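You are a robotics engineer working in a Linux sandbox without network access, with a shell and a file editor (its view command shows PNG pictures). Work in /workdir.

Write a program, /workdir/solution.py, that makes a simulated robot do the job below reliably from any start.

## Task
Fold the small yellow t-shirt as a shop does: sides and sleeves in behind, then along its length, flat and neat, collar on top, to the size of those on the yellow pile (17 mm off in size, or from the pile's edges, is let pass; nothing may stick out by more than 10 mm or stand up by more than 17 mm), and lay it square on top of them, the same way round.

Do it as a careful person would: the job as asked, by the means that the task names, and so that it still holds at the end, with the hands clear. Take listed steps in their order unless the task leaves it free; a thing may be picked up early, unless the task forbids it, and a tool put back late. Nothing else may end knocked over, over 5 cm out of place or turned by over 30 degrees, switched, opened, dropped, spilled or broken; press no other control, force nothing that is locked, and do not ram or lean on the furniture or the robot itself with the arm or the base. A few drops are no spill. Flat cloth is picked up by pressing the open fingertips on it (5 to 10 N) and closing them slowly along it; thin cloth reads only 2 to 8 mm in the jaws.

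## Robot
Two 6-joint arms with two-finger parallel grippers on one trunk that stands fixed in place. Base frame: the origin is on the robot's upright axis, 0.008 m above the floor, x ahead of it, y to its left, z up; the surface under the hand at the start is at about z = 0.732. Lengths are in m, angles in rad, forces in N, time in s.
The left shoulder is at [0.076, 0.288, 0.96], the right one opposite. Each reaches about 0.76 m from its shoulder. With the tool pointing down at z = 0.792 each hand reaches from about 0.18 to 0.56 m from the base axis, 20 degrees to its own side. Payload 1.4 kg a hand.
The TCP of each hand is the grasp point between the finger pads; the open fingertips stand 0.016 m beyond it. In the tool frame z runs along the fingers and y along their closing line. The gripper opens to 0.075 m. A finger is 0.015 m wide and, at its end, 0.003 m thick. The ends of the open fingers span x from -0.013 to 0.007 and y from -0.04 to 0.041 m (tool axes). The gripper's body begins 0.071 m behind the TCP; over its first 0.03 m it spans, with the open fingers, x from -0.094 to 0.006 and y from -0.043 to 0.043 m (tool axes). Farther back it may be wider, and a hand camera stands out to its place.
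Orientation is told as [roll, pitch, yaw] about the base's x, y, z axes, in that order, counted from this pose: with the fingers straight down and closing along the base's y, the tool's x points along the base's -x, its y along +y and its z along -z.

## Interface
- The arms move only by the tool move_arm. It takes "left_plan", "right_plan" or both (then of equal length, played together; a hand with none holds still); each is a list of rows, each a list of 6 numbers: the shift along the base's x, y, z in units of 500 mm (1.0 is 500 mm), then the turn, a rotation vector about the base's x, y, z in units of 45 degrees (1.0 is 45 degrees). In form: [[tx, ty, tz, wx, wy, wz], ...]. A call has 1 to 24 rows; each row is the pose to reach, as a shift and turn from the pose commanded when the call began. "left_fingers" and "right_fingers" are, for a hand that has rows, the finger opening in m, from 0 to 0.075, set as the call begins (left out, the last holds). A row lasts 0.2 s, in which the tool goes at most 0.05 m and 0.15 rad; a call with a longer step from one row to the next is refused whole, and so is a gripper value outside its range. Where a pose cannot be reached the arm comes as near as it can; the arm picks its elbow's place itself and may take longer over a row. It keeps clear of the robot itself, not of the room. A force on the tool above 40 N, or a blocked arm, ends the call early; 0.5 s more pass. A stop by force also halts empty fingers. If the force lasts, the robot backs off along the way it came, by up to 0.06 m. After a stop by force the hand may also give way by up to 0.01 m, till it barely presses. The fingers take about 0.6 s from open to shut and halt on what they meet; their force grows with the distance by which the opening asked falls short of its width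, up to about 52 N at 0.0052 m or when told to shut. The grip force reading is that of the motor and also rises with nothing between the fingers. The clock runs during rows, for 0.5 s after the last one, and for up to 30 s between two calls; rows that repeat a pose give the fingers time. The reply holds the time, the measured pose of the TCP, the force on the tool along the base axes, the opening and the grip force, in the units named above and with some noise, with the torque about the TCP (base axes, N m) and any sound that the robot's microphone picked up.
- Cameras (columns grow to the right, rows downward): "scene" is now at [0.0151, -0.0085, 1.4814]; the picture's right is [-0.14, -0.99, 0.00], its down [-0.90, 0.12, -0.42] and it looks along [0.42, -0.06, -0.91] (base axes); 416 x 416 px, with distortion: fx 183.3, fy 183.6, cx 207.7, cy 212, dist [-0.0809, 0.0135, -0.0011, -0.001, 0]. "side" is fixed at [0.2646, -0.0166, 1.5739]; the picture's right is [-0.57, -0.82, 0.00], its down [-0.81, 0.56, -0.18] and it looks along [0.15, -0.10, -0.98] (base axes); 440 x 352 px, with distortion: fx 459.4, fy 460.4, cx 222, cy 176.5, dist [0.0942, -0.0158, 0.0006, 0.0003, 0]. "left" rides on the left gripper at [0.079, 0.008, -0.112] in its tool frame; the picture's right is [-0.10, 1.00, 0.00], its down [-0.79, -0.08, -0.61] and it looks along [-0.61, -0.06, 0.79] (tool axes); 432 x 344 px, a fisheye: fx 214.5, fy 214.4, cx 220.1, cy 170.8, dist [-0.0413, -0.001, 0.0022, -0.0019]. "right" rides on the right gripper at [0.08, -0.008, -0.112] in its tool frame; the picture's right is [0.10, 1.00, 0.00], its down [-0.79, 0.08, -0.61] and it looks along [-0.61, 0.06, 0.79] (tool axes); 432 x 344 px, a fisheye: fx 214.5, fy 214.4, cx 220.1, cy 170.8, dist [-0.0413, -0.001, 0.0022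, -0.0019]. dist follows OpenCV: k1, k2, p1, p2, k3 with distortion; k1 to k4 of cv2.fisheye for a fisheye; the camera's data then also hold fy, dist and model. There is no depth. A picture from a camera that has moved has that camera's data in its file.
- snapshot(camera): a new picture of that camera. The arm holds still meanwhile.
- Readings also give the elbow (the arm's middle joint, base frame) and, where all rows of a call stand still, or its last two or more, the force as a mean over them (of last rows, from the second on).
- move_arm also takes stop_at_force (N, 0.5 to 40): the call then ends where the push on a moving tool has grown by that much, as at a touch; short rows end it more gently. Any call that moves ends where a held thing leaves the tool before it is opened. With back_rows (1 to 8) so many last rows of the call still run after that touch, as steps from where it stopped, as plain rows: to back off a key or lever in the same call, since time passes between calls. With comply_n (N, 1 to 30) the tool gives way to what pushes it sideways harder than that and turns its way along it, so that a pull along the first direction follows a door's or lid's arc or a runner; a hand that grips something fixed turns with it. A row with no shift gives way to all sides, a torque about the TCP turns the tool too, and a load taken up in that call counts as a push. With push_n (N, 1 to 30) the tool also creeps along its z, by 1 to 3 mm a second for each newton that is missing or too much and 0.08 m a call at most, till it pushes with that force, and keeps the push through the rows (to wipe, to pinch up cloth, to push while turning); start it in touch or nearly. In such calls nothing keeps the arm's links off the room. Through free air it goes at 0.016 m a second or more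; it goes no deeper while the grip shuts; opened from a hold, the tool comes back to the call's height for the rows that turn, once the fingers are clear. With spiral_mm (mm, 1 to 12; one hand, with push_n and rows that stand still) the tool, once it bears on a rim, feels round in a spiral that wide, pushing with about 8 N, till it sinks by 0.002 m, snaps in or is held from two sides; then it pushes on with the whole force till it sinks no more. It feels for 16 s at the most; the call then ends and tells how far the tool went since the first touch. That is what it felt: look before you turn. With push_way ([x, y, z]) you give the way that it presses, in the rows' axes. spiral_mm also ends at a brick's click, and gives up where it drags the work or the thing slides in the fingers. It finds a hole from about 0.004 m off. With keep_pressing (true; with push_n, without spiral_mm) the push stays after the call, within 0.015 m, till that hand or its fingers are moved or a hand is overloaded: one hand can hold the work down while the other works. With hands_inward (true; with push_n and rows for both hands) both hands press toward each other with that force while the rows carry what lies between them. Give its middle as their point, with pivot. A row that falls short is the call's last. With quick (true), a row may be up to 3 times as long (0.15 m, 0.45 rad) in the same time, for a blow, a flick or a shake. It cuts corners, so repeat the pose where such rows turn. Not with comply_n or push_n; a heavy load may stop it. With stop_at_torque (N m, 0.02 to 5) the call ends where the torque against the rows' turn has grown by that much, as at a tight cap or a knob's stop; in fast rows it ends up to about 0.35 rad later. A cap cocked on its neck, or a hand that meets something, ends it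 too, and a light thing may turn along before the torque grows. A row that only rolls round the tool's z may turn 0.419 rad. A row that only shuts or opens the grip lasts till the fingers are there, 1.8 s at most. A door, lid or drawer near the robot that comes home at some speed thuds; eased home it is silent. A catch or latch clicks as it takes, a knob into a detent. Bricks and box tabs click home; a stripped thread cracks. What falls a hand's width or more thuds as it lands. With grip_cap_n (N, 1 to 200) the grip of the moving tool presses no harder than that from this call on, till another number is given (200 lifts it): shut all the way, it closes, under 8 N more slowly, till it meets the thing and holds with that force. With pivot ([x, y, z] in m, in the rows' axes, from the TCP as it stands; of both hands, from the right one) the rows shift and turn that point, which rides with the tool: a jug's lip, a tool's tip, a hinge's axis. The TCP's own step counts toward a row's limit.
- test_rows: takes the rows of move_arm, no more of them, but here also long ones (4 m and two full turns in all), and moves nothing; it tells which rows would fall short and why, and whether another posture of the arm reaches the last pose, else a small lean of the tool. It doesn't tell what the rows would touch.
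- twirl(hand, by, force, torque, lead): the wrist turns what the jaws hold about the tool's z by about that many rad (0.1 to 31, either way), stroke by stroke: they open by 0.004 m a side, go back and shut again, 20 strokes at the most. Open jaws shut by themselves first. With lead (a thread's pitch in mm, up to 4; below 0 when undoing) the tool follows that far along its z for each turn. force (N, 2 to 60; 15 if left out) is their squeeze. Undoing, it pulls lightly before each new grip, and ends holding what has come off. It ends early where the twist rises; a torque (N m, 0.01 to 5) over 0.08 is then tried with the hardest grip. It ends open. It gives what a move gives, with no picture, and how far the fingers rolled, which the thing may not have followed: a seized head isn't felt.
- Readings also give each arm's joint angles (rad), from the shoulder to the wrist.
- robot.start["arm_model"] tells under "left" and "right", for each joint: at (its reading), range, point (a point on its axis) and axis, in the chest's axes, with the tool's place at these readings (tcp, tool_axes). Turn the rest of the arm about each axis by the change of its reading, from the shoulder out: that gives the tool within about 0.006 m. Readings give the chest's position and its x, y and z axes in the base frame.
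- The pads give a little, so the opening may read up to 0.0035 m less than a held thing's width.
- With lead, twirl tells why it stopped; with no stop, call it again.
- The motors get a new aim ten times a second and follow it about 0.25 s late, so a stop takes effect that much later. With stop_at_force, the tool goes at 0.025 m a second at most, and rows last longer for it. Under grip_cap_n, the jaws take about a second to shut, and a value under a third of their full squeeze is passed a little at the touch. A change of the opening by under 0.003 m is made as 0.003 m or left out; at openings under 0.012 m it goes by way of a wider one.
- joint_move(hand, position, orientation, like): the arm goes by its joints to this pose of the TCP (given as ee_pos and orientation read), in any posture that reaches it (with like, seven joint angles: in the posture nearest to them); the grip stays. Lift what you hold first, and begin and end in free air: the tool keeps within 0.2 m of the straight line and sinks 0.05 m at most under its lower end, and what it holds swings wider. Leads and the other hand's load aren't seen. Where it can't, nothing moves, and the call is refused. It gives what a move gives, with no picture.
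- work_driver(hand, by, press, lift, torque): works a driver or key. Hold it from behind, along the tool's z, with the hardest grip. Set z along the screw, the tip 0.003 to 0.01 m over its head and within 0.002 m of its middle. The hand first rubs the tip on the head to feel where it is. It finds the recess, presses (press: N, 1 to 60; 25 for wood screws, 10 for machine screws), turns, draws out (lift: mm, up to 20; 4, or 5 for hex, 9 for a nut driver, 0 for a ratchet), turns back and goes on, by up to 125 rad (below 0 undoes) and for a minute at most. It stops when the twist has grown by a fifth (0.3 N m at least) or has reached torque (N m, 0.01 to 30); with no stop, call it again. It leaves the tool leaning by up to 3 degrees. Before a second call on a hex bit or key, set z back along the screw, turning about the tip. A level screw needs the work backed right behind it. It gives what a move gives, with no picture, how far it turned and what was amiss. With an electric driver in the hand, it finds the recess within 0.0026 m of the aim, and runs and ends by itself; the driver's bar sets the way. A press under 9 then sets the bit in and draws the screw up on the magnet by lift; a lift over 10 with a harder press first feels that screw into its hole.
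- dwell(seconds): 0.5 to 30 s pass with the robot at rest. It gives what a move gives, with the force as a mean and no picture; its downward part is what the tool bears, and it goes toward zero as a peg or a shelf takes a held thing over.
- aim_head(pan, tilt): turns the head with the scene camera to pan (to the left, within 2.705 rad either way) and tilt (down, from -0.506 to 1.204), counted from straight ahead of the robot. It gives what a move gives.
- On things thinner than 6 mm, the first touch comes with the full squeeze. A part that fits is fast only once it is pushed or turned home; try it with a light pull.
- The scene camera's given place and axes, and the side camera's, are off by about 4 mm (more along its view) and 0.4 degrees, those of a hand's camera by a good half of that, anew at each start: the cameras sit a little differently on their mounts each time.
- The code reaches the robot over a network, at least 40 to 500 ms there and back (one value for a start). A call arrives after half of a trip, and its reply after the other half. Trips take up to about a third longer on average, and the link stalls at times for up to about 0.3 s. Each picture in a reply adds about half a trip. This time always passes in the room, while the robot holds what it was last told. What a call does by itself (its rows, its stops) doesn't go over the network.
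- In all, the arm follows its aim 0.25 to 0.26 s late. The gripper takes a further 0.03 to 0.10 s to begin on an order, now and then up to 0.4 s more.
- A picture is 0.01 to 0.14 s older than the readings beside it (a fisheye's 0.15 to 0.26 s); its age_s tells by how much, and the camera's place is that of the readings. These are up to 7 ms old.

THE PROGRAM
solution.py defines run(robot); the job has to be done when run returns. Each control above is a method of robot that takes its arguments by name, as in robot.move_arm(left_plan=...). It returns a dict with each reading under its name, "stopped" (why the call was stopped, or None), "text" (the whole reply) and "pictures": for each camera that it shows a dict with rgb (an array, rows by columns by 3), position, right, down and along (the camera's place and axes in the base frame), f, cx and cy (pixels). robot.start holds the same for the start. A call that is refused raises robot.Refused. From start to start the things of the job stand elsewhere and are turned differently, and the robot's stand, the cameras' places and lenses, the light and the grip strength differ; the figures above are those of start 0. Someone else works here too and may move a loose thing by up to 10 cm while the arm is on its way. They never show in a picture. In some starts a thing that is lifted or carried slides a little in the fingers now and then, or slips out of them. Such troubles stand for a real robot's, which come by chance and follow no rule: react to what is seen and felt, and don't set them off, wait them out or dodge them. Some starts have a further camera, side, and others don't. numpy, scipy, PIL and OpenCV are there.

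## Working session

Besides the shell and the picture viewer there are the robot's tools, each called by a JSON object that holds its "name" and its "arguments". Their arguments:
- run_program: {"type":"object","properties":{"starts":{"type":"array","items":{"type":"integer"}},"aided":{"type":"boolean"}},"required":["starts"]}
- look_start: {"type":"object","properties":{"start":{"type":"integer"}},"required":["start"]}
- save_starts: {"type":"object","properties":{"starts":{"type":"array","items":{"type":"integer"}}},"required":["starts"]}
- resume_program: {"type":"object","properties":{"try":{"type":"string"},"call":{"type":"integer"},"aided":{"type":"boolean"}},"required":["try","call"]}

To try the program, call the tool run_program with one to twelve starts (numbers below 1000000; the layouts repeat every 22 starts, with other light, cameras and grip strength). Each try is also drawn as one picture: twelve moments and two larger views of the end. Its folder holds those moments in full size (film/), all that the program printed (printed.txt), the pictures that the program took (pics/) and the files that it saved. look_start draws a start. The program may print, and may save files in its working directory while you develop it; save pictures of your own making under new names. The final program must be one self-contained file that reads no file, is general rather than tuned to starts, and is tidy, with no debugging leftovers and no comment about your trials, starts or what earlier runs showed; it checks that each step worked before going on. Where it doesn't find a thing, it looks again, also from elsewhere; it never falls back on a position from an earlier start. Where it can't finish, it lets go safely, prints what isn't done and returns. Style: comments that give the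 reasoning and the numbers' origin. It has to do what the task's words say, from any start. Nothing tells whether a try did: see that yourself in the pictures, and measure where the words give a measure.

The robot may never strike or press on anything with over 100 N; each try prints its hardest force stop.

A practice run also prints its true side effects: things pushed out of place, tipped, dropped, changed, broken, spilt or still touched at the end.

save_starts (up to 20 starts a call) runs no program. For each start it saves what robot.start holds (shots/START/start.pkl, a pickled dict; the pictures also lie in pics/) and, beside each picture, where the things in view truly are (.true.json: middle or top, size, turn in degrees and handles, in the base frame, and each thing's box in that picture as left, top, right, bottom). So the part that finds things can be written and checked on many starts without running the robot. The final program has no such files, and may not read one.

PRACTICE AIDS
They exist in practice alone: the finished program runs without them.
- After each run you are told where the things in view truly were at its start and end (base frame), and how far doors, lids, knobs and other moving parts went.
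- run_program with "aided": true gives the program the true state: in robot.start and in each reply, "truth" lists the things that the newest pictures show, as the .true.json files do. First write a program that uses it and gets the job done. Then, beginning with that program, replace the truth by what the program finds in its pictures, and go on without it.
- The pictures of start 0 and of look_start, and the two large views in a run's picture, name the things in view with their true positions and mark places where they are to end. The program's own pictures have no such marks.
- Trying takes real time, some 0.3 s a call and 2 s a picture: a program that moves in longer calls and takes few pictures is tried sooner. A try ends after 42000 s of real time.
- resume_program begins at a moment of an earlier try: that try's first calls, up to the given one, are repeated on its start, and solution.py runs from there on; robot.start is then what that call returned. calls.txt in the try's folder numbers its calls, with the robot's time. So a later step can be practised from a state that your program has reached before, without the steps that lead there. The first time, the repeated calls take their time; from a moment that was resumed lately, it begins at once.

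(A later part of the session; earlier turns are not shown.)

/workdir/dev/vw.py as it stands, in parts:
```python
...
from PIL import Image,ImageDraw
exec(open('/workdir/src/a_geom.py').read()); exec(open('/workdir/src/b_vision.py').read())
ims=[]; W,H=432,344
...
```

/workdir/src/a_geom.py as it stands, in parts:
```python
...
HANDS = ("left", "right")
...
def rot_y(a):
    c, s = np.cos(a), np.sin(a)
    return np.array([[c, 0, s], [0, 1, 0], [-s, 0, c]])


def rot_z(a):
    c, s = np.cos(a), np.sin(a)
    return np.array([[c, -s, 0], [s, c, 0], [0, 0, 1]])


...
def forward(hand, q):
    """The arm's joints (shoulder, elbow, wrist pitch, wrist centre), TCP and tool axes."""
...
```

```bash
cd /workdir && cat > dev/colfit.py <<'EOF'
import pickle,re,collections
from scipy.optimize import least_squares
exec(open('/workdir/src/a_geom.py').read())
np.set_printoptions(suppress=True,linewidth=200)
D=sum([pickle.load(open(f'runs/009_start{s}/col.pkl','rb')) for s in (19,6)],[])
print(collections.Counter(re.sub(r'[\d.]+','#',t.split('(')[1].split(';')[0]) if '(' in t else t for _,t in D).most_common(8))
S=[];Y=[]
for Q,t in D:
    m=re.search(r'\(row (\d+): the arm would meet the other arm',t)
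    if m:
        k=int(m.group(1))
        if k>2: S.append({h:(Q[h][k-2]+Q[h][k-1])/2 for h in HANDS}); Y.append(0)
    elif 'short' not in t or 'no ' in t: S.append({h:Q[h][-1] for h in HANDS}); Y.append(1)
Y=np.array(Y); print(len(Y),(Y==0).sum()); print([t for _,t in D if 'row 12:' in t][:2])
def fr(h,q):
    J,tcp,R=forward(h,q); F=rot_z(q[0])@rot_y(q[1]+q[2]-np.pi/2); W=F@rot_y(q[3]); return J,tcp,R,F,W
FR={h:[np.array(x) for x in zip(*[fr(h,s[h]) for s in S])] for h in HANDS}
def balls(h,x):
    J,tcp,R,F,W=FR[h]; C=[];r=[]
    def add(a,b,n,ra,rb=None):
        for s in np.linspace(0,1,n): C.append(a+(b-a)*s); r.append(ra if rb is None else ra+(rb-ra)*s)
    add(J[:,0],J[:,1],5,x[0]); add(J[:,1]+F@[0.04,0,0.06],J[:,2],7,x[1],x[2])
    add(J[:,3]+W@[0,0,x[3]],J[:,3]+W@[0,0,x[3]],1,x[4]); add(J[:,3],tcp+R@[-0.044,0,x[5]],3,x[6],x[7])
    add(tcp+R@[x[8],0,x[9]],tcp+R@[0.03,0,-0.112],2,x[10],0.02)
    for sg in(-1,1): add(tcp+R@[-0.02,sg*0.045,-0.06],tcp+R@[0,sg*0.04,0.0],3,x[11],x[12])
    return np.stack(C,1),np.array(r)
def clear(x):
    (A,ra),(B,rb)=balls('left',x),balls('right',x)
    return (np.linalg.norm(A[:,:,None]-B[:,None],axis=-1)-ra[:,None]-rb).reshape(len(A),-1).min(1)
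x0=np.array([.05,.045,.045,.06,.045,-.09,.04,.06,.08,-.112,.03,.03,.015])
def res(x):
    c=clear(x); return np.r_[np.where(Y==0,c,np.minimum(c,0)),0.2*(x-x0)]
x=least_squares(res,x0,loss='soft_l1',f_scale=0.01).x; c=clear(x)
print(x.round(3),np.percentile(c[Y==0],[1,10,50,90,99,100]).round(3),np.percentile(c[Y==1],[1,10]).round(3))
EOF
python3 dev/colfit.py
```

```text
[('every row is in reach', 1070), ('row #: the arm would meet the other arm', 670), ("row #: the arm would meet the robot's body", 168)]
1891 663
['left hand would fall short: row 12, 13, 14 (row 12: the arm would meet the other arm; short by 0.007 m and 0.017 rad; another posture of the arm reaches the last pose)\nright hand would fall short: row 13 (row 13: the arm would meet the other arm; short by 0.006 m and 0.017 rad; no clear posture reaches the last pose from here; it does with the tool turned by [-0.122, 0.14, 0.175] rad about the base axes)', 'left hand would fall short: row 11, 12, 13 (row 11: the arm would meet the other arm; short by 0.006 m and 0.017 rad; another posture of the arm reaches the last pose)\nright hand would fall short: row 12, 13 (row 12: the arm would meet the other arm; short by 0.009 m and 0.017 rad; another posture of the arm reaches the last pose)']
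[ 0.049 -0.033  0.022  0.101  0.026 -0.002  0.019  0.012  0.119 -0.119  0.01   0.008  0.009] [-0.023 -0.011  0.003  0.027  0.055  0.091] [-0.027 -0.008]
```

```bash
cd /workdir && ls && ls src dev runs && cat src/a_geom.py
```

```text
dev
pics
runs
shots
solution.py
src
start0
dev:
base.py
calan.py
calan2.py
calan3.py
caltest.py
cam.py
col.py
colfit.py
dbg.py
e1.py
e2.py
e3.py
e4.py
hooks.py
kin.py
kin0.py
mk.sh
mont.py
tips.py
tmpl.py
vw.py

runs:
003_start2
004_start4
006_start13
006_start19
006_start4
006_start41
006_start63
006_start8
007_start107
007_start129
007_start19
007_start41
007_start63
007_start85
008_start129
009_start19
009_start6

src:
a_geom.py
b_vision.py
c_rig.py
d_cal.py
import cv2
import numpy as np
from scipy.ndimage import map_coordinates
from scipy.spatial.transform import Rotation


class Trouble(Exception):
    """A step failed in a way that the program cannot put right."""


# ---------------------------------------------------------------------------
# Geometry and the arms' kinematics
# ---------------------------------------------------------------------------

HANDS = ("left", "right")
SIDE = {"left": 1.0, "right": -1.0}
OTHER = {"left": "right", "right": "left"}
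UP = np.array([0.0, 0.0, 1.0])
DOWN = np.diag([-1.0, 1.0, -1.0])       # the tool's axes at orientation [0, 0, 0]
TIP = np.array([0.001, 0.0, 0.016])     # between the fingers' pointed ends, in tool axes

# Lengths and ranges are those of arm_model, written for the six moving joints:
# swing, shoulder, elbow, wrist pitch, wrist yaw, roll.
UPPER_ARM, FOREARM, WRIST = 0.264, np.array([0.245, 0.0, 0.06]), 0.074
HAND = np.array([0.1663, 0.0, -0.044])
FLANGE = np.array([[0.0, 0.0, 1.0], [0.0, 1.0, 0.0], [-1.0, 0.0, 0.0]])
JOINT_LOW = np.array([-2.5, -1.536, 0.035, -1.536, -1.536, -2.059])
JOINT_HIGH = np.array([2.5, 2.059, 3.054, 1.536, 1.536, 2.059])


def rot_x(a):
    c, s = np.cos(a), np.sin(a)
    return np.array([[1, 0, 0], [0, c, -s], [0, s, c]])


def rot_y(a):
    c, s = np.cos(a), np.sin(a)
    return np.array([[c, 0, s], [0, 1, 0], [-s, 0, c]])


def rot_z(a):
    c, s = np.cos(a), np.sin(a)
    return np.array([[c, -s, 0], [s, c, 0], [0, 0, 1]])


def rot(vector):
    return cv2.Rodrigues(np.asarray(vector, float))[0]


def rot_vector(matrix):
    return Rotation.from_matrix(matrix).as_rotvec()


def unit(v):
    return v / np.linalg.norm(v, axis=-1, keepdims=True).clip(1e-12)


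def wrap(angle):
    return (angle + np.pi) % (2 * np.pi) - np.pi


def best_fit(misfit, x, outlier=np.inf, rounds=5):
    """Gauss-Newton least squares in which misfits beyond outlier count for little."""
    x = np.array(x, float)
    for _ in range(rounds):
        r = misfit(x)
        slope = np.stack([(misfit(x + step) - r) / 1e-6 for step in 1e-6 * np.eye(len(x))], 1)
        weight = 1 / np.sqrt(1 + (r / outlier) ** 2)
        x = x - np.linalg.lstsq(slope * weight[:, None], r * weight, rcond=1e-6)[0]
    return x, misfit(x)


def shoulder(hand):
    return np.array([0.06, 0.3 * SIDE[hand], 0.96])


def forward(hand, q):
    """The arm's joints (shoulder, elbow, wrist pitch, wrist centre), TCP and tool axes."""
    swing = rot_z(q[0])
    upper = swing @ rot_y(q[1])
    fore = upper @ rot_y(q[2] - np.pi / 2)
    wrist = fore @ rot_y(q[3])
    flange = wrist @ rot_z(q[4]) @ rot_x(q[5])
    joints = shoulder(hand) + np.cumsum(
        [0.02 * swing[:, 0], UPPER_ARM * upper[:, 2], fore @ FOREARM, WRIST * wrist[:, 0]], axis=0)
    return joints, joints[3] + flange @ HAND, flange @ FLANGE


def inverse(hand, tcp, axes):
    """Joint angles for a TCP pose, and the margin (rad) to the nearest limit; below 0: out of reach."""
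    flange = axes @ FLANGE.T
    centre = tcp - flange @ HAND - shoulder(hand)
    swing = np.arctan2(centre[1], centre[0])
    m = rot_z(-swing) @ flange
    pitch = np.arctan2(-m[2, 0], m[0, 0])
    out = np.hypot(centre[0], centre[1]) - 0.02 - WRIST * np.cos(pitch)
    up = centre[2] + WRIST * np.sin(pitch)
    fore, span = np.hypot(FOREARM[0], FOREARM[2]), np.hypot(out, up)
    bend = np.arccos(np.clip((span**2 - UPPER_ARM**2 - fore**2) / (2 * UPPER_ARM * fore), -1, 1))
    lift = np.arctan2(out, up) - np.arctan2(fore * np.sin(bend), UPPER_ARM + fore * np.cos(bend))
    elbow = bend + np.arctan2(FOREARM[2], FOREARM[0])
    q = np.array([swing, lift, elbow, pitch - lift - elbow + np.pi / 2,
                  np.arcsin(np.clip(m[1, 0], -1, 1)), np.arctan2(-m[1, 2], m[1, 1])])
    # A centimetre short of the stretched arm counts like 0.1 rad short of a stop.
    return q, min((q - JOINT_LOW).min(), (JOINT_HIGH - q).min(), 10 * (UPPER_ARM + fore - span))


class Frame:
    """A thing's place on the table: u runs toward its collar, v to the left of that, w up."""

    def __init__(self, x, y, z, yaw):
        self.origin, self.yaw, self.axes = np.array([x, y, z], float), yaw, rot_z(yaw)

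    def at(self, u, v, w=0.0):
        return self.origin + np.stack(np.broadcast_arrays(u, v, w), -1) @ self.axes.T

    def local(self, points):
        return (points - self.origin) @ self.axes
```

```bash
cd /workdir && cat src/b_vision.py
```

```text
# ---------------------------------------------------------------------------
# Pictures
# ---------------------------------------------------------------------------

# The flat shirt's pattern (u from the hem, v from the middle; measured in a picture
# from above): hem corner, armpit, the cuff's two ends, shoulder seam, collar.
HALF_PATTERN = [(-0.002, 0.167), (0.259, 0.168), (0.247, 0.204), (0.338, 0.262), (0.352, 0.246),
                (0.393, 0.176), (0.406, 0.149), (0.437, 0.071), (0.451, 0.054), (0.438, 0.031)]
PATTERN = np.array(HALF_PATTERN + [(0.4345, 0.0)] + [(u, -v) for u, v in HALF_PATTERN[::-1]])
CLOTH_EDGE = 0.003      # height of the flat shirt's visible edge over the table


def outline_points(polygon, step=0.008):
    """Points along a clockwise polygon, and its outward normals there."""
    points, normals = [], []
    for a, b in zip(polygon, np.roll(polygon, -1, 0)):
        count = max(1, int(np.linalg.norm(b - a) / step))
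        along = unit(b - a)
        points += [a + (b - a) * (k + 0.5) / count for k in range(count)]
        normals += [(-along[1], along[0])] * count
    return np.array(points), np.array(normals)


class View:
    """A picture, its camera's pose (columns of axes: right, down, along) and its colour classes."""

    def __init__(self, picture):
        self.lens = picture
        self.rgb = np.asarray(picture["rgb"], np.float32)
        self.told = (np.array(picture["position"], float),
                     np.array([picture[k] for k in ("right", "down", "along")], float).T)
        self.pose = self.told
        # Logarithms make the measures blind to brightness; the offset calms dark, grainy pixels.
        red, green, blue = np.moveaxis(np.log(cv2.GaussianBlur(self.rgb, (0, 0), 0.6) + 12), -1, 0)
        self.warmth = red - blue                # cloth and wood; not the grey robot or room
        tint = 2 * green - red - blue           # cloth about 0.63, wood about 0.15
        warm = tint[self.warmth > 0.35]
        cloth, wood = warm[warm > 0.4], warm[warm <= 0.4]
        level = (np.median(cloth) + np.median(wood)) / 2 if min(len(cloth), len(wood)) > 300 else 0.4
        self.yellow = tint - level              # above 0 on yellow cloth

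    def project(self, points, pose=None):
        """Pixel (column, row) of each point; far outside the picture where the lens can't see it."""
        position, axes = pose or self.pose
        x, y, z = np.moveaxis((points - position) @ axes, -1, 0)
        k = self.lens["dist"]
        radius = np.hypot(x, y).clip(1e-9)
        angle = np.arctan2(radius, z)
        if self.lens["model"] == "fisheye":
            t = angle**2
            scale = angle * (1 + t * (k[0] + t * (k[1] + t * (k[2] + t * k[3])))) / radius
            col, row, seen = x * scale, y * scale, angle < 1.35
        else:
            a, b = x / z.clip(0.02), y / z.clip(0.02)
            t = a * a + b * b
            scale = 1 + t * (k[0] + t * (k[1] + t * k[4]))
            col = a * scale + 2 * k[2] * a * b + k[3] * (t + 2 * a * a)
            row = b * scale + k[2] * (t + 2 * b * b) + 2 * k[3] * a * b
            seen = angle < 1.08
        pixels = np.stack([self.lens["f"] * col + self.lens["cx"], self.lens["fy"] * row + self.lens["cy"]], -1)
        return np.where(seen[..., None], pixels, -1e3)

    @staticmethod
    def sample(image, pixels, outside=np.nan):
        return map_coordinates(image, [pixels[..., 1], pixels[..., 0]], order=1, cval=outside)

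    def classes(self, points):
        """+1 where a point shows yellow cloth, -1 where it shows the table, 0 where it is hidden."""
        pixels = self.project(points)
        yellow, warm = self.sample(self.yellow, pixels, -1.0), self.sample(self.warmth, pixels, 0.0)
        return np.where(yellow > 0, 1.0, np.where(warm > 0.35, -1.0, 0.0))

    def edges(self, points, normals, reach):
        """Look across a predicted outline, reach pixels each way, for where cloth gives way to table.

        Returns the points that have such an edge, the edge's pixels and its normals in the picture.
        """
        pixels = self.project(points)
        along = self.project(points + 0.001 * np.cross(UP, normals)) - pixels
        across = unit(along[:, ::-1] * [-1, 1])
        across *= np.sign(np.sum((self.project(points + 0.001 * normals) - pixels) * across, 1))[:, None]
        steps = np.arange(-reach, reach + 0.1, 0.5)
        line = self.sample(self.yellow, pixels[:, None] + steps[:, None] * across[:, None])
        cost = np.where((line[:, :-1] > 0) & (line[:, 1:] <= 0), abs(steps[:-1]), np.inf)
        found = pixels + (steps[cost.argmin(1)] + 0.25)[:, None] * across
        good = np.isfinite(cost.min(1)) & (self.sample(self.warmth, found + 3 * across, 0.0) > 0.35)
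        good &= (self.sample(self.yellow, found + 3 * across) < 0) & (self.sample(self.yellow, found - 3 * across) > 0)
        points, found, across = points[good], found[good], across[good]
        # Blur mixes colours linearly, so the share of cloth colour summed across the edge
        # places it to a fraction of a pixel however sharp the camera is.
        steps = np.linspace(-2.5, 2.5, 11)
        line = self.sample(self.rgb @ np.float32([-1, 2, -1]), found[:, None] + steps[:, None] * across[:, None], 0.0)
        share = ((line - line[:, -1:]) / (line[:, :1] - line[:, -1:]).clip(1.0)).clip(-0.2, 1.2)
        return points, found + (0.5 * share.sum(1) - 2.75)[:, None] * across, across


def on_table(frame, polygon, height):
    """A polygon's outline points and normals, laid out in a frame."""
    points, normals = outline_points(polygon)
    return frame.at(*points.T, height), frame.at(*normals.T) - frame.origin


def fit_outline(view, polygon, frame, height, reaches=(8, 4, 3)):
    """Shift and turn a frame until the polygon lies on the cloth's edges. Also the share that does."""
    total = len(outline_points(polygon)[0])
    for reach in reaches:
        points, found, across = view.edges(*on_table(frame, polygon, height), reach)
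        if len(points) < 0.2 * total:
            return frame, 0.0
        local, z = frame.local(points), frame.origin[2]

        def misfit(x):
            return np.sum((view.project(Frame(x[0], x[1], z, x[2]).at(*local.T)) - found) * across, 1)

        x, rest = best_fit(misfit, [*frame.origin[:2], frame.yaw], outlier=reach / 4)
        frame = Frame(x[0], x[1], z, x[2])
    return frame, np.sum(abs(rest) < 1.0) / total


def search_shirt(view, table):
    """Try the pattern at every place and turn on the table; returns the best frame and its fit."""
    cell, middle, half = 0.008, 0.225, 44       # the pattern fits in 44 cells round its middle
    xs, ys = np.arange(-0.2, 1.25, cell), np.arange(-1.1, 1.1, cell)
    seen = view.classes(Frame(0, 0, table, 0).at(xs[:, None], ys, CLOTH_EDGE)).astype(np.float32)
    best = (-np.inf,)
    for yaw in np.radians(np.arange(-180, 180, 5)):
        corners = (PATTERN - [middle, 0]) @ rot_z(yaw)[:2, :2].T / cell + half
        inside = cv2.fillPoly(np.zeros((2 * half + 1,) * 2, np.float32), [np.int32(corners[:, ::-1].round())], 1.0)
        score = cv2.matchTemplate(seen, 2 * inside - cv2.dilate(inside, np.ones((7, 7))), cv2.TM_CCORR)
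        i, j = np.unravel_index(score.argmax(), score.shape)
        best = max(best, (score[i, j], xs[i + half], ys[j + half], yaw))
    _, x, y, yaw = best
    return fit_outline(view, PATTERN, Frame(x - middle * np.cos(yaw), y - middle * np.sin(yaw), table, yaw), CLOTH_EDGE)


# ---------------------------------------------------------------------------
# Calibration
# ---------------------------------------------------------------------------

class Calibration:
    """Turns readings into true poses.

    The hands lie up to 2 cm and 6 degrees from where they are read, too much for pinching an edge.
    The flat shirt is a target of known shape that all cameras see, so one fit over a dozen pictures
    ties the head camera, both arms and the table together.
    """

    # Expected size of each error (m, rad). The camera mounts' are from the robot's description.
    HEAD_SPREAD = [0.004, 0.004, 0.006] + [0.007] * 3
    ARM_SPREAD = ([0.0025] * 3 + [0.005] * 3                    # the hand camera's mount
                  + [0.02, 0.005, 0.005, 0.01, 0.02]            # the arm's mount: shift and tilt
                  + [0.01, 0.03, 0.02, 0.07, 0.04, 0.05]        # the joints' zeros
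                  + [0.02])                                     # the wrist's sag under the hand

    def __init__(self):
        self.table = 0.738      # "about 0.732", give or take a centimetre: only a first guess
        self.errors = {"scene": np.zeros(6), "left": np.zeros(18), "right": np.zeros(18)}
        self.fingertips = []

    def true_pose(self, hand, tcp, axes, errors=None):
        """Where the TCP and tool axes are when they read so."""
        e = self.errors[hand] if errors is None else errors
        q = inverse(hand, tcp, axes)[0]
        _, model_tcp, model_axes = forward(hand, q)
        sag = e[17] * np.sin(q[4]) * np.cos(q[1] + q[2] + q[3])
        _, true_tcp, true_axes = forward(hand, q + e[11:17] + [0, 0, 0, 0, sag, 0])
        tilt = rot([e[9], e[10], 0.0])
        true_tcp = shoulder(hand) + e[6:9] + tilt @ (true_tcp - shoulder(hand))
        return tcp + true_tcp - model_tcp, tilt @ true_axes @ model_axes.T @ axes

    def command(self, hand, tip, axes):
        """The TCP pose to command so that the fingertips truly come to this pose."""
        goal = tip - axes @ TIP
        tcp, ask = goal, axes
        for _ in range(3):
            true_tcp, true_axes = self.true_pose(hand, tcp, ask)
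            tcp, ask = tcp + goal - true_tcp, ask @ true_axes.T @ axes
        return tcp, rot(rot_vector(ask))

    def camera_pose(self, camera, view, reading, errors=None):
        e = self.errors[camera] if errors is None else errors
        position, axes = view.told
        if camera in HANDS:
            true_tcp, true_axes = self.true_pose(camera, *reading, e)
            turn = true_axes @ reading[1].T
            position, axes = true_tcp + turn @ (position - reading[0]), turn @ axes
        return position + axes @ e[:3], axes @ rot(e[3:6])

    def note_fingertips(self, hand, view, reading):
        """Find the open fingers' dark ends in their camera's picture: they tell how it sits on the hand."""
        # The points of the two ends that stand highest in the picture, in tool axes.
        ends = reading[0] + np.array([[0.008, -0.0385, 0.0127], [0.008, 0.0385, 0.0127]]) @ reading[1].T
        found = []
        for col, row in view.project(ends, view.told).astype(int) - 16:
            patch = cv2.resize(view.rgb[row:row + 33, col:col + 33, 0], None, fx=4, fy=4, interpolation=cv2.INTER_CUBIC)
            dark = patch < (np.median(patch) + np.percentile(patch, 3)) / 2
            _, labels, stats, _ = cv2.connectedComponentsWithStats(np.uint8(dark))
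            rows, cols = np.nonzero(labels == 1 + stats[1:, cv2.CC_STAT_AREA].argmax())
            if rows.min() == 0 or dark.mean() > 0.35:       # something else that is dark lies behind it
                return
            found.append([col + cols[rows < rows.min() + 6].mean() / 4 - 0.375, row + rows.min() / 4 - 0.5])
        self.fingertips.append((hand, view, ends, np.array(found)))

    @staticmethod
    def match(view, shirt):
        """Move one camera freely until the pattern lies on the shirt; returns the edges found, or None."""
        points, normals = on_table(shirt, PATTERN, CLOTH_EDGE)
        position, axes = view.pose
        rim = np.stack([points - 0.012 * normals, points + 0.012 * normals])
        best = (-np.inf,)
        for a in np.arange(-0.2, 0.21, 0.025):
            for b in np.arange(-0.2, 0.21, 0.025):
                view.pose = position, axes @ rot([a, b, 0.0])
                inner, outer = view.classes(rim)
                best = max(best, (inner.sum() - outer.sum() - 50 * np.hypot(a, b), a, b))

        def pose(x):
            return position + x[:3], axes @ rot(x[3:])

        x = np.array([0, 0, 0, best[1], best[2], 0.0])
        for reach in (16, 12, 8, 5, 3):
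            view.pose = pose(x)
            seen, found, across = view.edges(points, normals, reach)
            if len(seen) < 50:
                return None

            def misfit(x):
                return np.append(np.sum((view.project(seen, pose(x)) - found) * across, 1), x[:3] / 0.02)

            x, rest = best_fit(misfit, x, outlier=reach / 4)
        close = abs(rest[:-3]) < 1.5
        return (shirt.local(seen[close]), found[close], across[close]) if close.mean() > 0.75 else None

    def solve(self, shots, shirt):
        """Fit all errors and the shirt's place to shots of (camera, view, reading, edges)."""
        parts = {"scene": slice(4, 10), "left": slice(10, 28), "right": slice(28, 46)}
        spread = np.array(self.HEAD_SPREAD + 2 * self.ARM_SPREAD)

        def misfit(x):
            frame, rows = Frame(*x[:4]), []
            for camera, view, reading, (local, found, across) in shots:
                pose = self.camera_pose(camera, view, reading, x[parts[camera]])
                # The head is stiff; a hand's pictures also carry the play in its joints.
                weight = 2.0 if camera == "scene" else 0.4
                rows.append(weight * np.sum((view.project(frame.at(*local.T), pose) - found) * across, 1))
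            for hand, view, ends, found in self.fingertips:
                e, (position, axes) = x[parts[hand]], view.told
                rows.append((view.project(ends, (position + axes @ e[:3], axes @ rot(e[3:6]))) - found).ravel())
            return np.concatenate(rows + [x[4:] / spread])

        start = np.concatenate([shirt.origin, [shirt.yaw]] + [self.errors[c] for c in parts])
        x, rest = best_fit(misfit, start, rounds=3)
        self.errors = {camera: x[part] for camera, part in parts.items()}
        self.table = x[2]
        return Frame(*x[:4]), np.sqrt(np.mean(rest**2))
```

```bash
cd /workdir && cat src/c_rig.py src/d_cal.py
```

```text
# ---------------------------------------------------------------------------
# Moving the arms
# ---------------------------------------------------------------------------

OPEN = 0.075
# Swung out to the sides, the arms hide neither the shirt nor the pile from the head.
PARK = {"left": np.array([1.15, 0.15, 1.65, 1.3, 0.0, 0.0]), "right": np.array([-1.45, 0.15, 1.65, 1.3, 0.0, 0.0])}


def aim(yaw, pitch=0.0, lean=0.0):
    """Tool axes with the camera behind and the jaws closing across the heading yaw.

    pitch swings the fingers from straight down toward that heading, lean toward its left.
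    """
    return rot_z(yaw) @ rot_x(lean) @ rot_y(-pitch) @ DOWN


class Rig:
    """The robot, moved by true fingertip poses (position, tool axes)."""

    def __init__(self, robot):
        self.robot, self.reply, self.cal = robot, robot.start, Calibration()
        self.asked = {}
        self.resync()

    def reading(self, hand):
        turn = Rotation.from_euler("xyz", self.reply[hand + "_orientation"]).as_matrix()
        return np.array(self.reply[hand + "_ee_pos"], float), turn @ DOWN

    def gap(self, hand):
        return self.reply[hand + "_finger_gap"]

    def resync(self, hands=HANDS):
        """Rows count from the commanded pose, which stops and pushing change; at rest in free air it is the reading."""
        self.asked.update({hand: self.reading(hand) for hand in hands})

    def tip(self, hand, commanded=False):
        tcp, axes = self.cal.true_pose(hand, *(self.asked[hand] if commanded else self.reading(hand)))
        return tcp + axes @ TIP, axes

    def look(self, camera="scene"):
        view = View(self.robot.snapshot(camera=camera)["pictures"][camera])
        view.pose = self.cal.camera_pose(camera, view, self.reading(camera) if camera in HANDS else None)
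        return view

    def face(self, point):
        """Turn the head to a point; the head is 0.74 m above the table."""
        tilt = np.arctan2(0.74, np.hypot(point[0], point[1]))
        self.reply = self.robot.aim_head(pan=float(np.arctan2(point[1], point[0])), tilt=float(min(tilt, 1.2)))

    def play(self, paths, fingers=None, **options):
        """Run lists of commanded TCP poses, 24 rows to a call. Returns why it stopped, or None."""
        count = max(map(len, paths.values()))
        for first in range(0, count, 24):
            call = dict(options)
            for hand, path in paths.items():
                rows = (path + path[-1:] * (count - len(path)))[first:first + 24]
                tcp, axes = self.asked[hand]
                call[hand + "_plan"] = [np.append((p - tcp) / 0.5, rot_vector(a @ axes.T) / (np.pi / 4)).tolist()
                                        for p, a in rows]
                if fingers is not None and first == 0:
                    call[hand + "_fingers"] = float(fingers)
            self.reply = self.robot.move_arm(**call)
            self.asked.update({hand: path[:first + 24][-1] for hand, path in paths.items()})
            # A row that falls short also ends the call, but is told under a name of its own.
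            short = [f"{key}: {value}" for key, value in self.reply.items()
                     if key != "text" and isinstance(value, str) and "short by" in value]
            if self.reply["stopped"] or short:
                self.resync(paths)
                return self.reply["stopped"] or short[0]
        return None

    def follow(self, paths, step=0.02, fingers=None, rest=0, **options):
        """Lead the fingertips through equally many poses per hand, at most step metres to a row."""
        corners = {hand: [self.asked[hand]] + [self.cal.command(hand, *pose) for pose in path]
                   for hand, path in paths.items()}
        rows = {hand: [] for hand in paths}
        for k in range(min(map(len, paths.values()))):
            legs = {hand: (c[k + 1][0] - c[k][0], rot_vector(c[k + 1][1] @ c[k][1].T)) for hand, c in corners.items()}
            count = 1 + int(max(max(np.linalg.norm(shift) / step, np.linalg.norm(turn) / 0.14)
                                for shift, turn in legs.values()))
            for hand, (shift, turn) in legs.items():
                tcp, axes = corners[hand][k]
                rows[hand] += [(tcp + s * shift, rot(s * turn) @ axes) for s in np.arange(1, count + 1) / count]
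        return self.play({hand: r + r[-1:] * rest for hand, r in rows.items()}, fingers, **options)

    def go(self, goals, **options):
        return self.follow({hand: [pose] for hand, pose in goals.items()}, **options)

    def stay(self, hands, rows=1, fingers=None, **options):
        return self.play({hand: [self.asked[hand]] * rows for hand in hands}, fingers, **options)

    def joints_for(self, hand, tip, axes):
        return inverse(hand, *self.cal.command(hand, tip, axes))

    def swing(self, goals, fingers=None):
        """Go through free air to these joint angles, evenly in all joints, so that no limit is met on the way."""
        starts = {hand: inverse(hand, *self.asked[hand])[0] for hand in goals}
        for count in range(1, 80):
            paths = {hand: [forward(hand, q)[1:] for q in np.linspace(starts[hand], goal, count + 1)]
                     for hand, goal in goals.items()}
            if all(np.linalg.norm(b[0] - a[0]) < 0.045 and np.linalg.norm(rot_vector(b[1] @ a[1].T)) < 0.14
                   for path in paths.values() for a, b in zip(path, path[1:])):
                break
        stopped = self.play({hand: path[1:] + path[-1:] for hand, path in paths.items()}, fingers)
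        if stopped:
            raise Trouble("an arm was stopped on its way: " + stopped)

    def travel(self, goals, fingers=None):
        self.swing({hand: self.joints_for(hand, *pose)[0] for hand, pose in goals.items()}, fingers)

    def park(self, hands=HANDS):
        self.swing({hand: PARK[hand] for hand in hands})


def calibrate(rig):
    """Find the flat shirt and use it to calibrate the cameras and arms. Returns its frame."""
    cal = rig.cal = Calibration()
    shirt, share = search_shirt(rig.look(), cal.table)
    middle, shots = shirt.at(0.23, 0.0), []

    def shoot(camera):
        view = rig.look(camera)
        reading = rig.reading(camera) if camera in HANDS else None
        edges = cal.match(view, shirt)
        if edges is not None:
            shots.append((camera, view, reading, edges))
            if reading:
                cal.note_fingertips(camera, view, reading)

    for aside in (-0.45, 0.25, -0.1):
        rig.face(middle + [0.0, aside, 0.0])
        shoot("scene")
    for hand in HANDS:
        toward = middle - shoulder(hand)
        bearing = np.arctan2(toward[1], toward[0])
        for k, (swing, reach, height, pitch, lean, roll) in enumerate(CALIBRATION_POSES):
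            s = SIDE[hand]
            arm = Frame(*shoulder(hand)[:2], cal.table, bearing + s * swing)
            rig.travel({hand: (arm.at(reach, 0.0, height), aim(arm.yaw, pitch, s * lean) @ rot_z(s * roll))})
            shoot(hand)
            if k == 0:
                shirt, _ = cal.solve(shots, shirt)
        rig.park([hand])
    shirt, misfit = cal.solve(shots, shirt)
    return shirt, misfit, len(shots)


# Swing from the bearing of the shirt, reach, height, pitch, lean and roll: spread over the poses of the work.
CALIBRATION_POSES = [(0.2, 0.40, 0.20, 0.15, 0.0, 0.0), (0.4, 0.52, 0.11, 0.45, 0.1, 0.6),
                     (0.3, 0.33, 0.11, 0.1, -0.3, 1.1), (0.0, 0.42, 0.10, 0.1, 0.2, 0.2),
                     (0.0, 0.58, 0.12, 0.55, 0.1, -0.4), (-0.45, 0.47, 0.11, 0.1, 0.1, -1.1),
                     (-0.3, 0.30, 0.11, 0.45, 0.2, -1.0), (0.1, 0.26, 0.15, 0.4, -0.1, 0.0)]
```

```bash
cd /workdir && cat dev/hooks.py dev/e3.py dev/vw.py dev/mk.sh
```

```text
# ---- development hooks ----
import os, time, pickle
START=int(os.getcwd().split('start')[-1].split('_')[0]) if 'start' in os.getcwd() else -1
T0=time.time()
def LOG(*a):
    with open('log.txt','a') as f: print(*a,file=f)
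np.set_printoptions(suppress=True,linewidth=200)
CTX={'frame':None,'tag':'','n':0,'calls':0}
_play=Rig.play
def play(s,paths,fingers=None,**o):
    r=_play(s,paths,fingers,**o)
    F=CTX['frame']
    ex={k:v for k,v in s.reply.items() if isinstance(v,str) and k not in('text','stopped')}
    if ex: LOG('   EXTRA',ex)
    if F is not None:
        for h in paths:
            p,R=s.reading(h)
            LOG(f"{CTX['tag']:8s} t={s.reply['t']:.1f} rt={time.time()-T0:.0f} {h[0]} tip={(F.local(s.tip(h)[0])*1e3).round(1)} lag={((p-s.asked[h][0])*1e3).round(1)} {np.degrees(rot_vector(R@s.asked[h][1].T)).round(1)} F={s.reply[h+'_ft_force']} gap={s.gap(h)*1e3:.1f} gf={s.reply[h+'_finger_force']} m={inverse(h,p,R)[1]:.2f} {r or ''}")
    return r
Rig.play=play
def look(s,camera='scene'):
    r=s.robot.snapshot(camera=camera); view=View(r['pictures'][camera])
    view.pose=s.cal.camera_pose(camera,view,s.reading(camera) if camera in HANDS else None) if camera!='side' else view.told
    F=CTX['frame']
    if F is not None:
        CTX['n']+=1
        pickle.dump(dict(pic=r['pictures'][camera],pose=view.pose,frame=(*F.origin,F.yaw),truth=r.get('truth'),tips={h:s.tip(h) for h in HANDS}),open(f"v{CTX['n']:02d}_{camera}_{CTX['tag']}.pkl",'wb'))
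        if r.get('truth') and camera=='scene':
            for t in r['truth']:
                if 'own_corners' in t: LOG('   truth',(F.local(np.array(t['own_corners']+[t['neck']]))*1e3).round().astype(int).tolist(),'top',round((t['top_z']-F.origin[2])*1e3))
    return view
Rig.look=look
def tag(t): CTX['tag']=t
def save_state(rig,name,**kw):
    os.makedirs('/workdir/state',exist_ok=True)
    pickle.dump(dict(errors=rig.cal.errors,table=rig.cal.table,asked=rig.asked,t=rig.reply['t'],**kw),open(name+'.state','wb')); LOG('STATE',name,rig.reply['t'])
BASE=dict(cuff=(0.338,0.260),rho=0.0,op=0.04,out=0.006,a0=0.0,a1=0.0,k=0.8,hend=0.014,push=6,nu=0.035,beta=0.45)
VAR={19:{},
 41:dict(cuff=(0.30,0.238),rho=0.55,op=0.03,out=-0.004),
 63:dict(a0=0.12,a1=0.4),
 85:dict(cuff=(0.30,0.238),rho=0.55,a0=0.12,a1=0.4),
 107:dict(cuff=(0.315,0.247),rho=0.4,a0=0.08,a1=0.4,k=0.55,op=0.03),
 129:dict(cuff=(0.315,0.247),rho=0.4,a0=0.25,a1=0.4,k=0.95,op=0.03)}
def side_fold(rig,F,side,P,obs=True):
    far='left' if side>0 else 'right'; near=OTHER[far]
    spec={near:((P['nu'],0.167),0.0,0.0),far:(P['cuff'],P['rho'],P['beta'])}
    def pose(h,s,dz=0.0,din=0.0):
        (u,v),rho,beta=spec[h]; b=P['op']/2-P['out']; u+=b*np.sin(rho); v-=b*np.cos(rho)
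        d=v-0.093; th=np.pi*s
        return F.at(u+din*np.sin(rho)*-1,side*(0.093+d*np.cos(th)-din*np.cos(rho)),P['k']*d*np.sin(th)+P['hend']*s+dz), aim(F.yaw+side*rho*np.cos(th),beta,-side*(P['a0']-(P['a0']+P['a1'])*s))
    for h in HANDS: LOG(h,[round(rig.joints_for(h,*pose(h,s))[1],2) for s in (0,.25,.5,.75,1)])
    tag('over'); rig.travel({h:pose(h,0,0.09) for h in HANDS},fingers=P['op'])
    rig.go({h:pose(h,0,0.008+P['op']/2*np.sin(P['a0'])) for h in HANDS})
    tag('press'); rig.stay(HANDS,6,push_n=P['push'],push_way=[0,0,-1])
    if obs: rig.look(near); rig.look(far)
    tag('shut'); rig.stay(HANDS,5,fingers=0,push_n=P['push'],push_way=[0,0,-1])
    if obs: rig.look(near); rig.look(far)
    tag('lift'); rig.resync(); rig.go({h:pose(h,0.1,0.005) for h in HANDS},step=0.012); rig.resync()
    tag('mid'); rig.follow({h:[pose(h,s) for s in np.linspace(0.15,0.5,8)] for h in HANDS},step=0.03)
    if obs: rig.look(near); rig.look(far)
    tag('end'); rig.follow({h:[pose(h,s) for s in np.linspace(0.55,1,10)] for h in HANDS},step=0.03)
    if obs: rig.look(near); rig.look(far)
    tag('open'); rig.stay(HANDS,2,fingers=0.025)
    tag('away'); rig.follow({h:[pose(h,1,0.005,0.02),pose(h,1,0.07,0.025)] for h in HANDS})
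    rig.look(near); rig.look(far)
    tag('park'); rig.park(); rig.look(); rig.look('side')
def run(robot):
    rig=Rig(robot); rig.park()
    F,mis,n=calibrate(rig); LOG('cal',mis,n,F.origin,F.yaw,rig.reply['t'],time.time()-T0); CTX['frame']=F
    rig.look()
    P=dict(BASE,**VAR[START])
    side_fold(rig,F,-1,P); side_fold(rig,F,1,P,False)
"""vw.py files... : montage of saved views; scene views as pictures from above in the shirt's frame"""
import sys,pickle,os
from PIL import Image,ImageDraw
exec(open('/workdir/src/a_geom.py').read()); exec(open('/workdir/src/b_vision.py').read())
ims=[]; W,H=432,344
for f in sys.argv[1:]:
    d=pickle.load(open(f,'rb')); v=View(d['pic']); v.pose=d['pose']
    if ('scene' in f or 'side' in f) and not os.environ.get('RAW'):
        F=Frame(*d['frame']); r=float(os.environ.get('R',0.0015)); u0=float(os.environ.get('U',0.22)); z=float(os.environ.get('Z',0.005))
        uv=v.project(F.at(u0-(np.arange(H)[:,None]-H/2)*r,-(np.arange(W)-W/2)*r,z)).astype(np.float32)
        im=cv2.remap(d['pic']['rgb'],uv[...,0],uv[...,1],cv2.INTER_CUBIC)
    else: im=cv2.resize(d['pic']['rgb'],(W,H))
    im=Image.fromarray(im); ImageDraw.Draw(im).text((3,3),f.split('start')[-1][:-4],fill=(255,0,255)); ims.append(im)
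c=min(int(os.environ.get('C',4)),len(ims)); M=Image.new('RGB',(W*c,H*((len(ims)+c-1)//c)))
for k,i in enumerate(ims): M.paste(i,(k%c*W,k//c*H))
s=float(os.environ.get('S',1)); M.resize((int(M.width*s),int(M.height*s)),Image.LANCZOS).save('/tmp/a.png')
#!/bin/bash
cd /workdir; cat src/[a-y]_*.py dev/hooks.py "$@" > solution.py; python3 -c "import solution"
```

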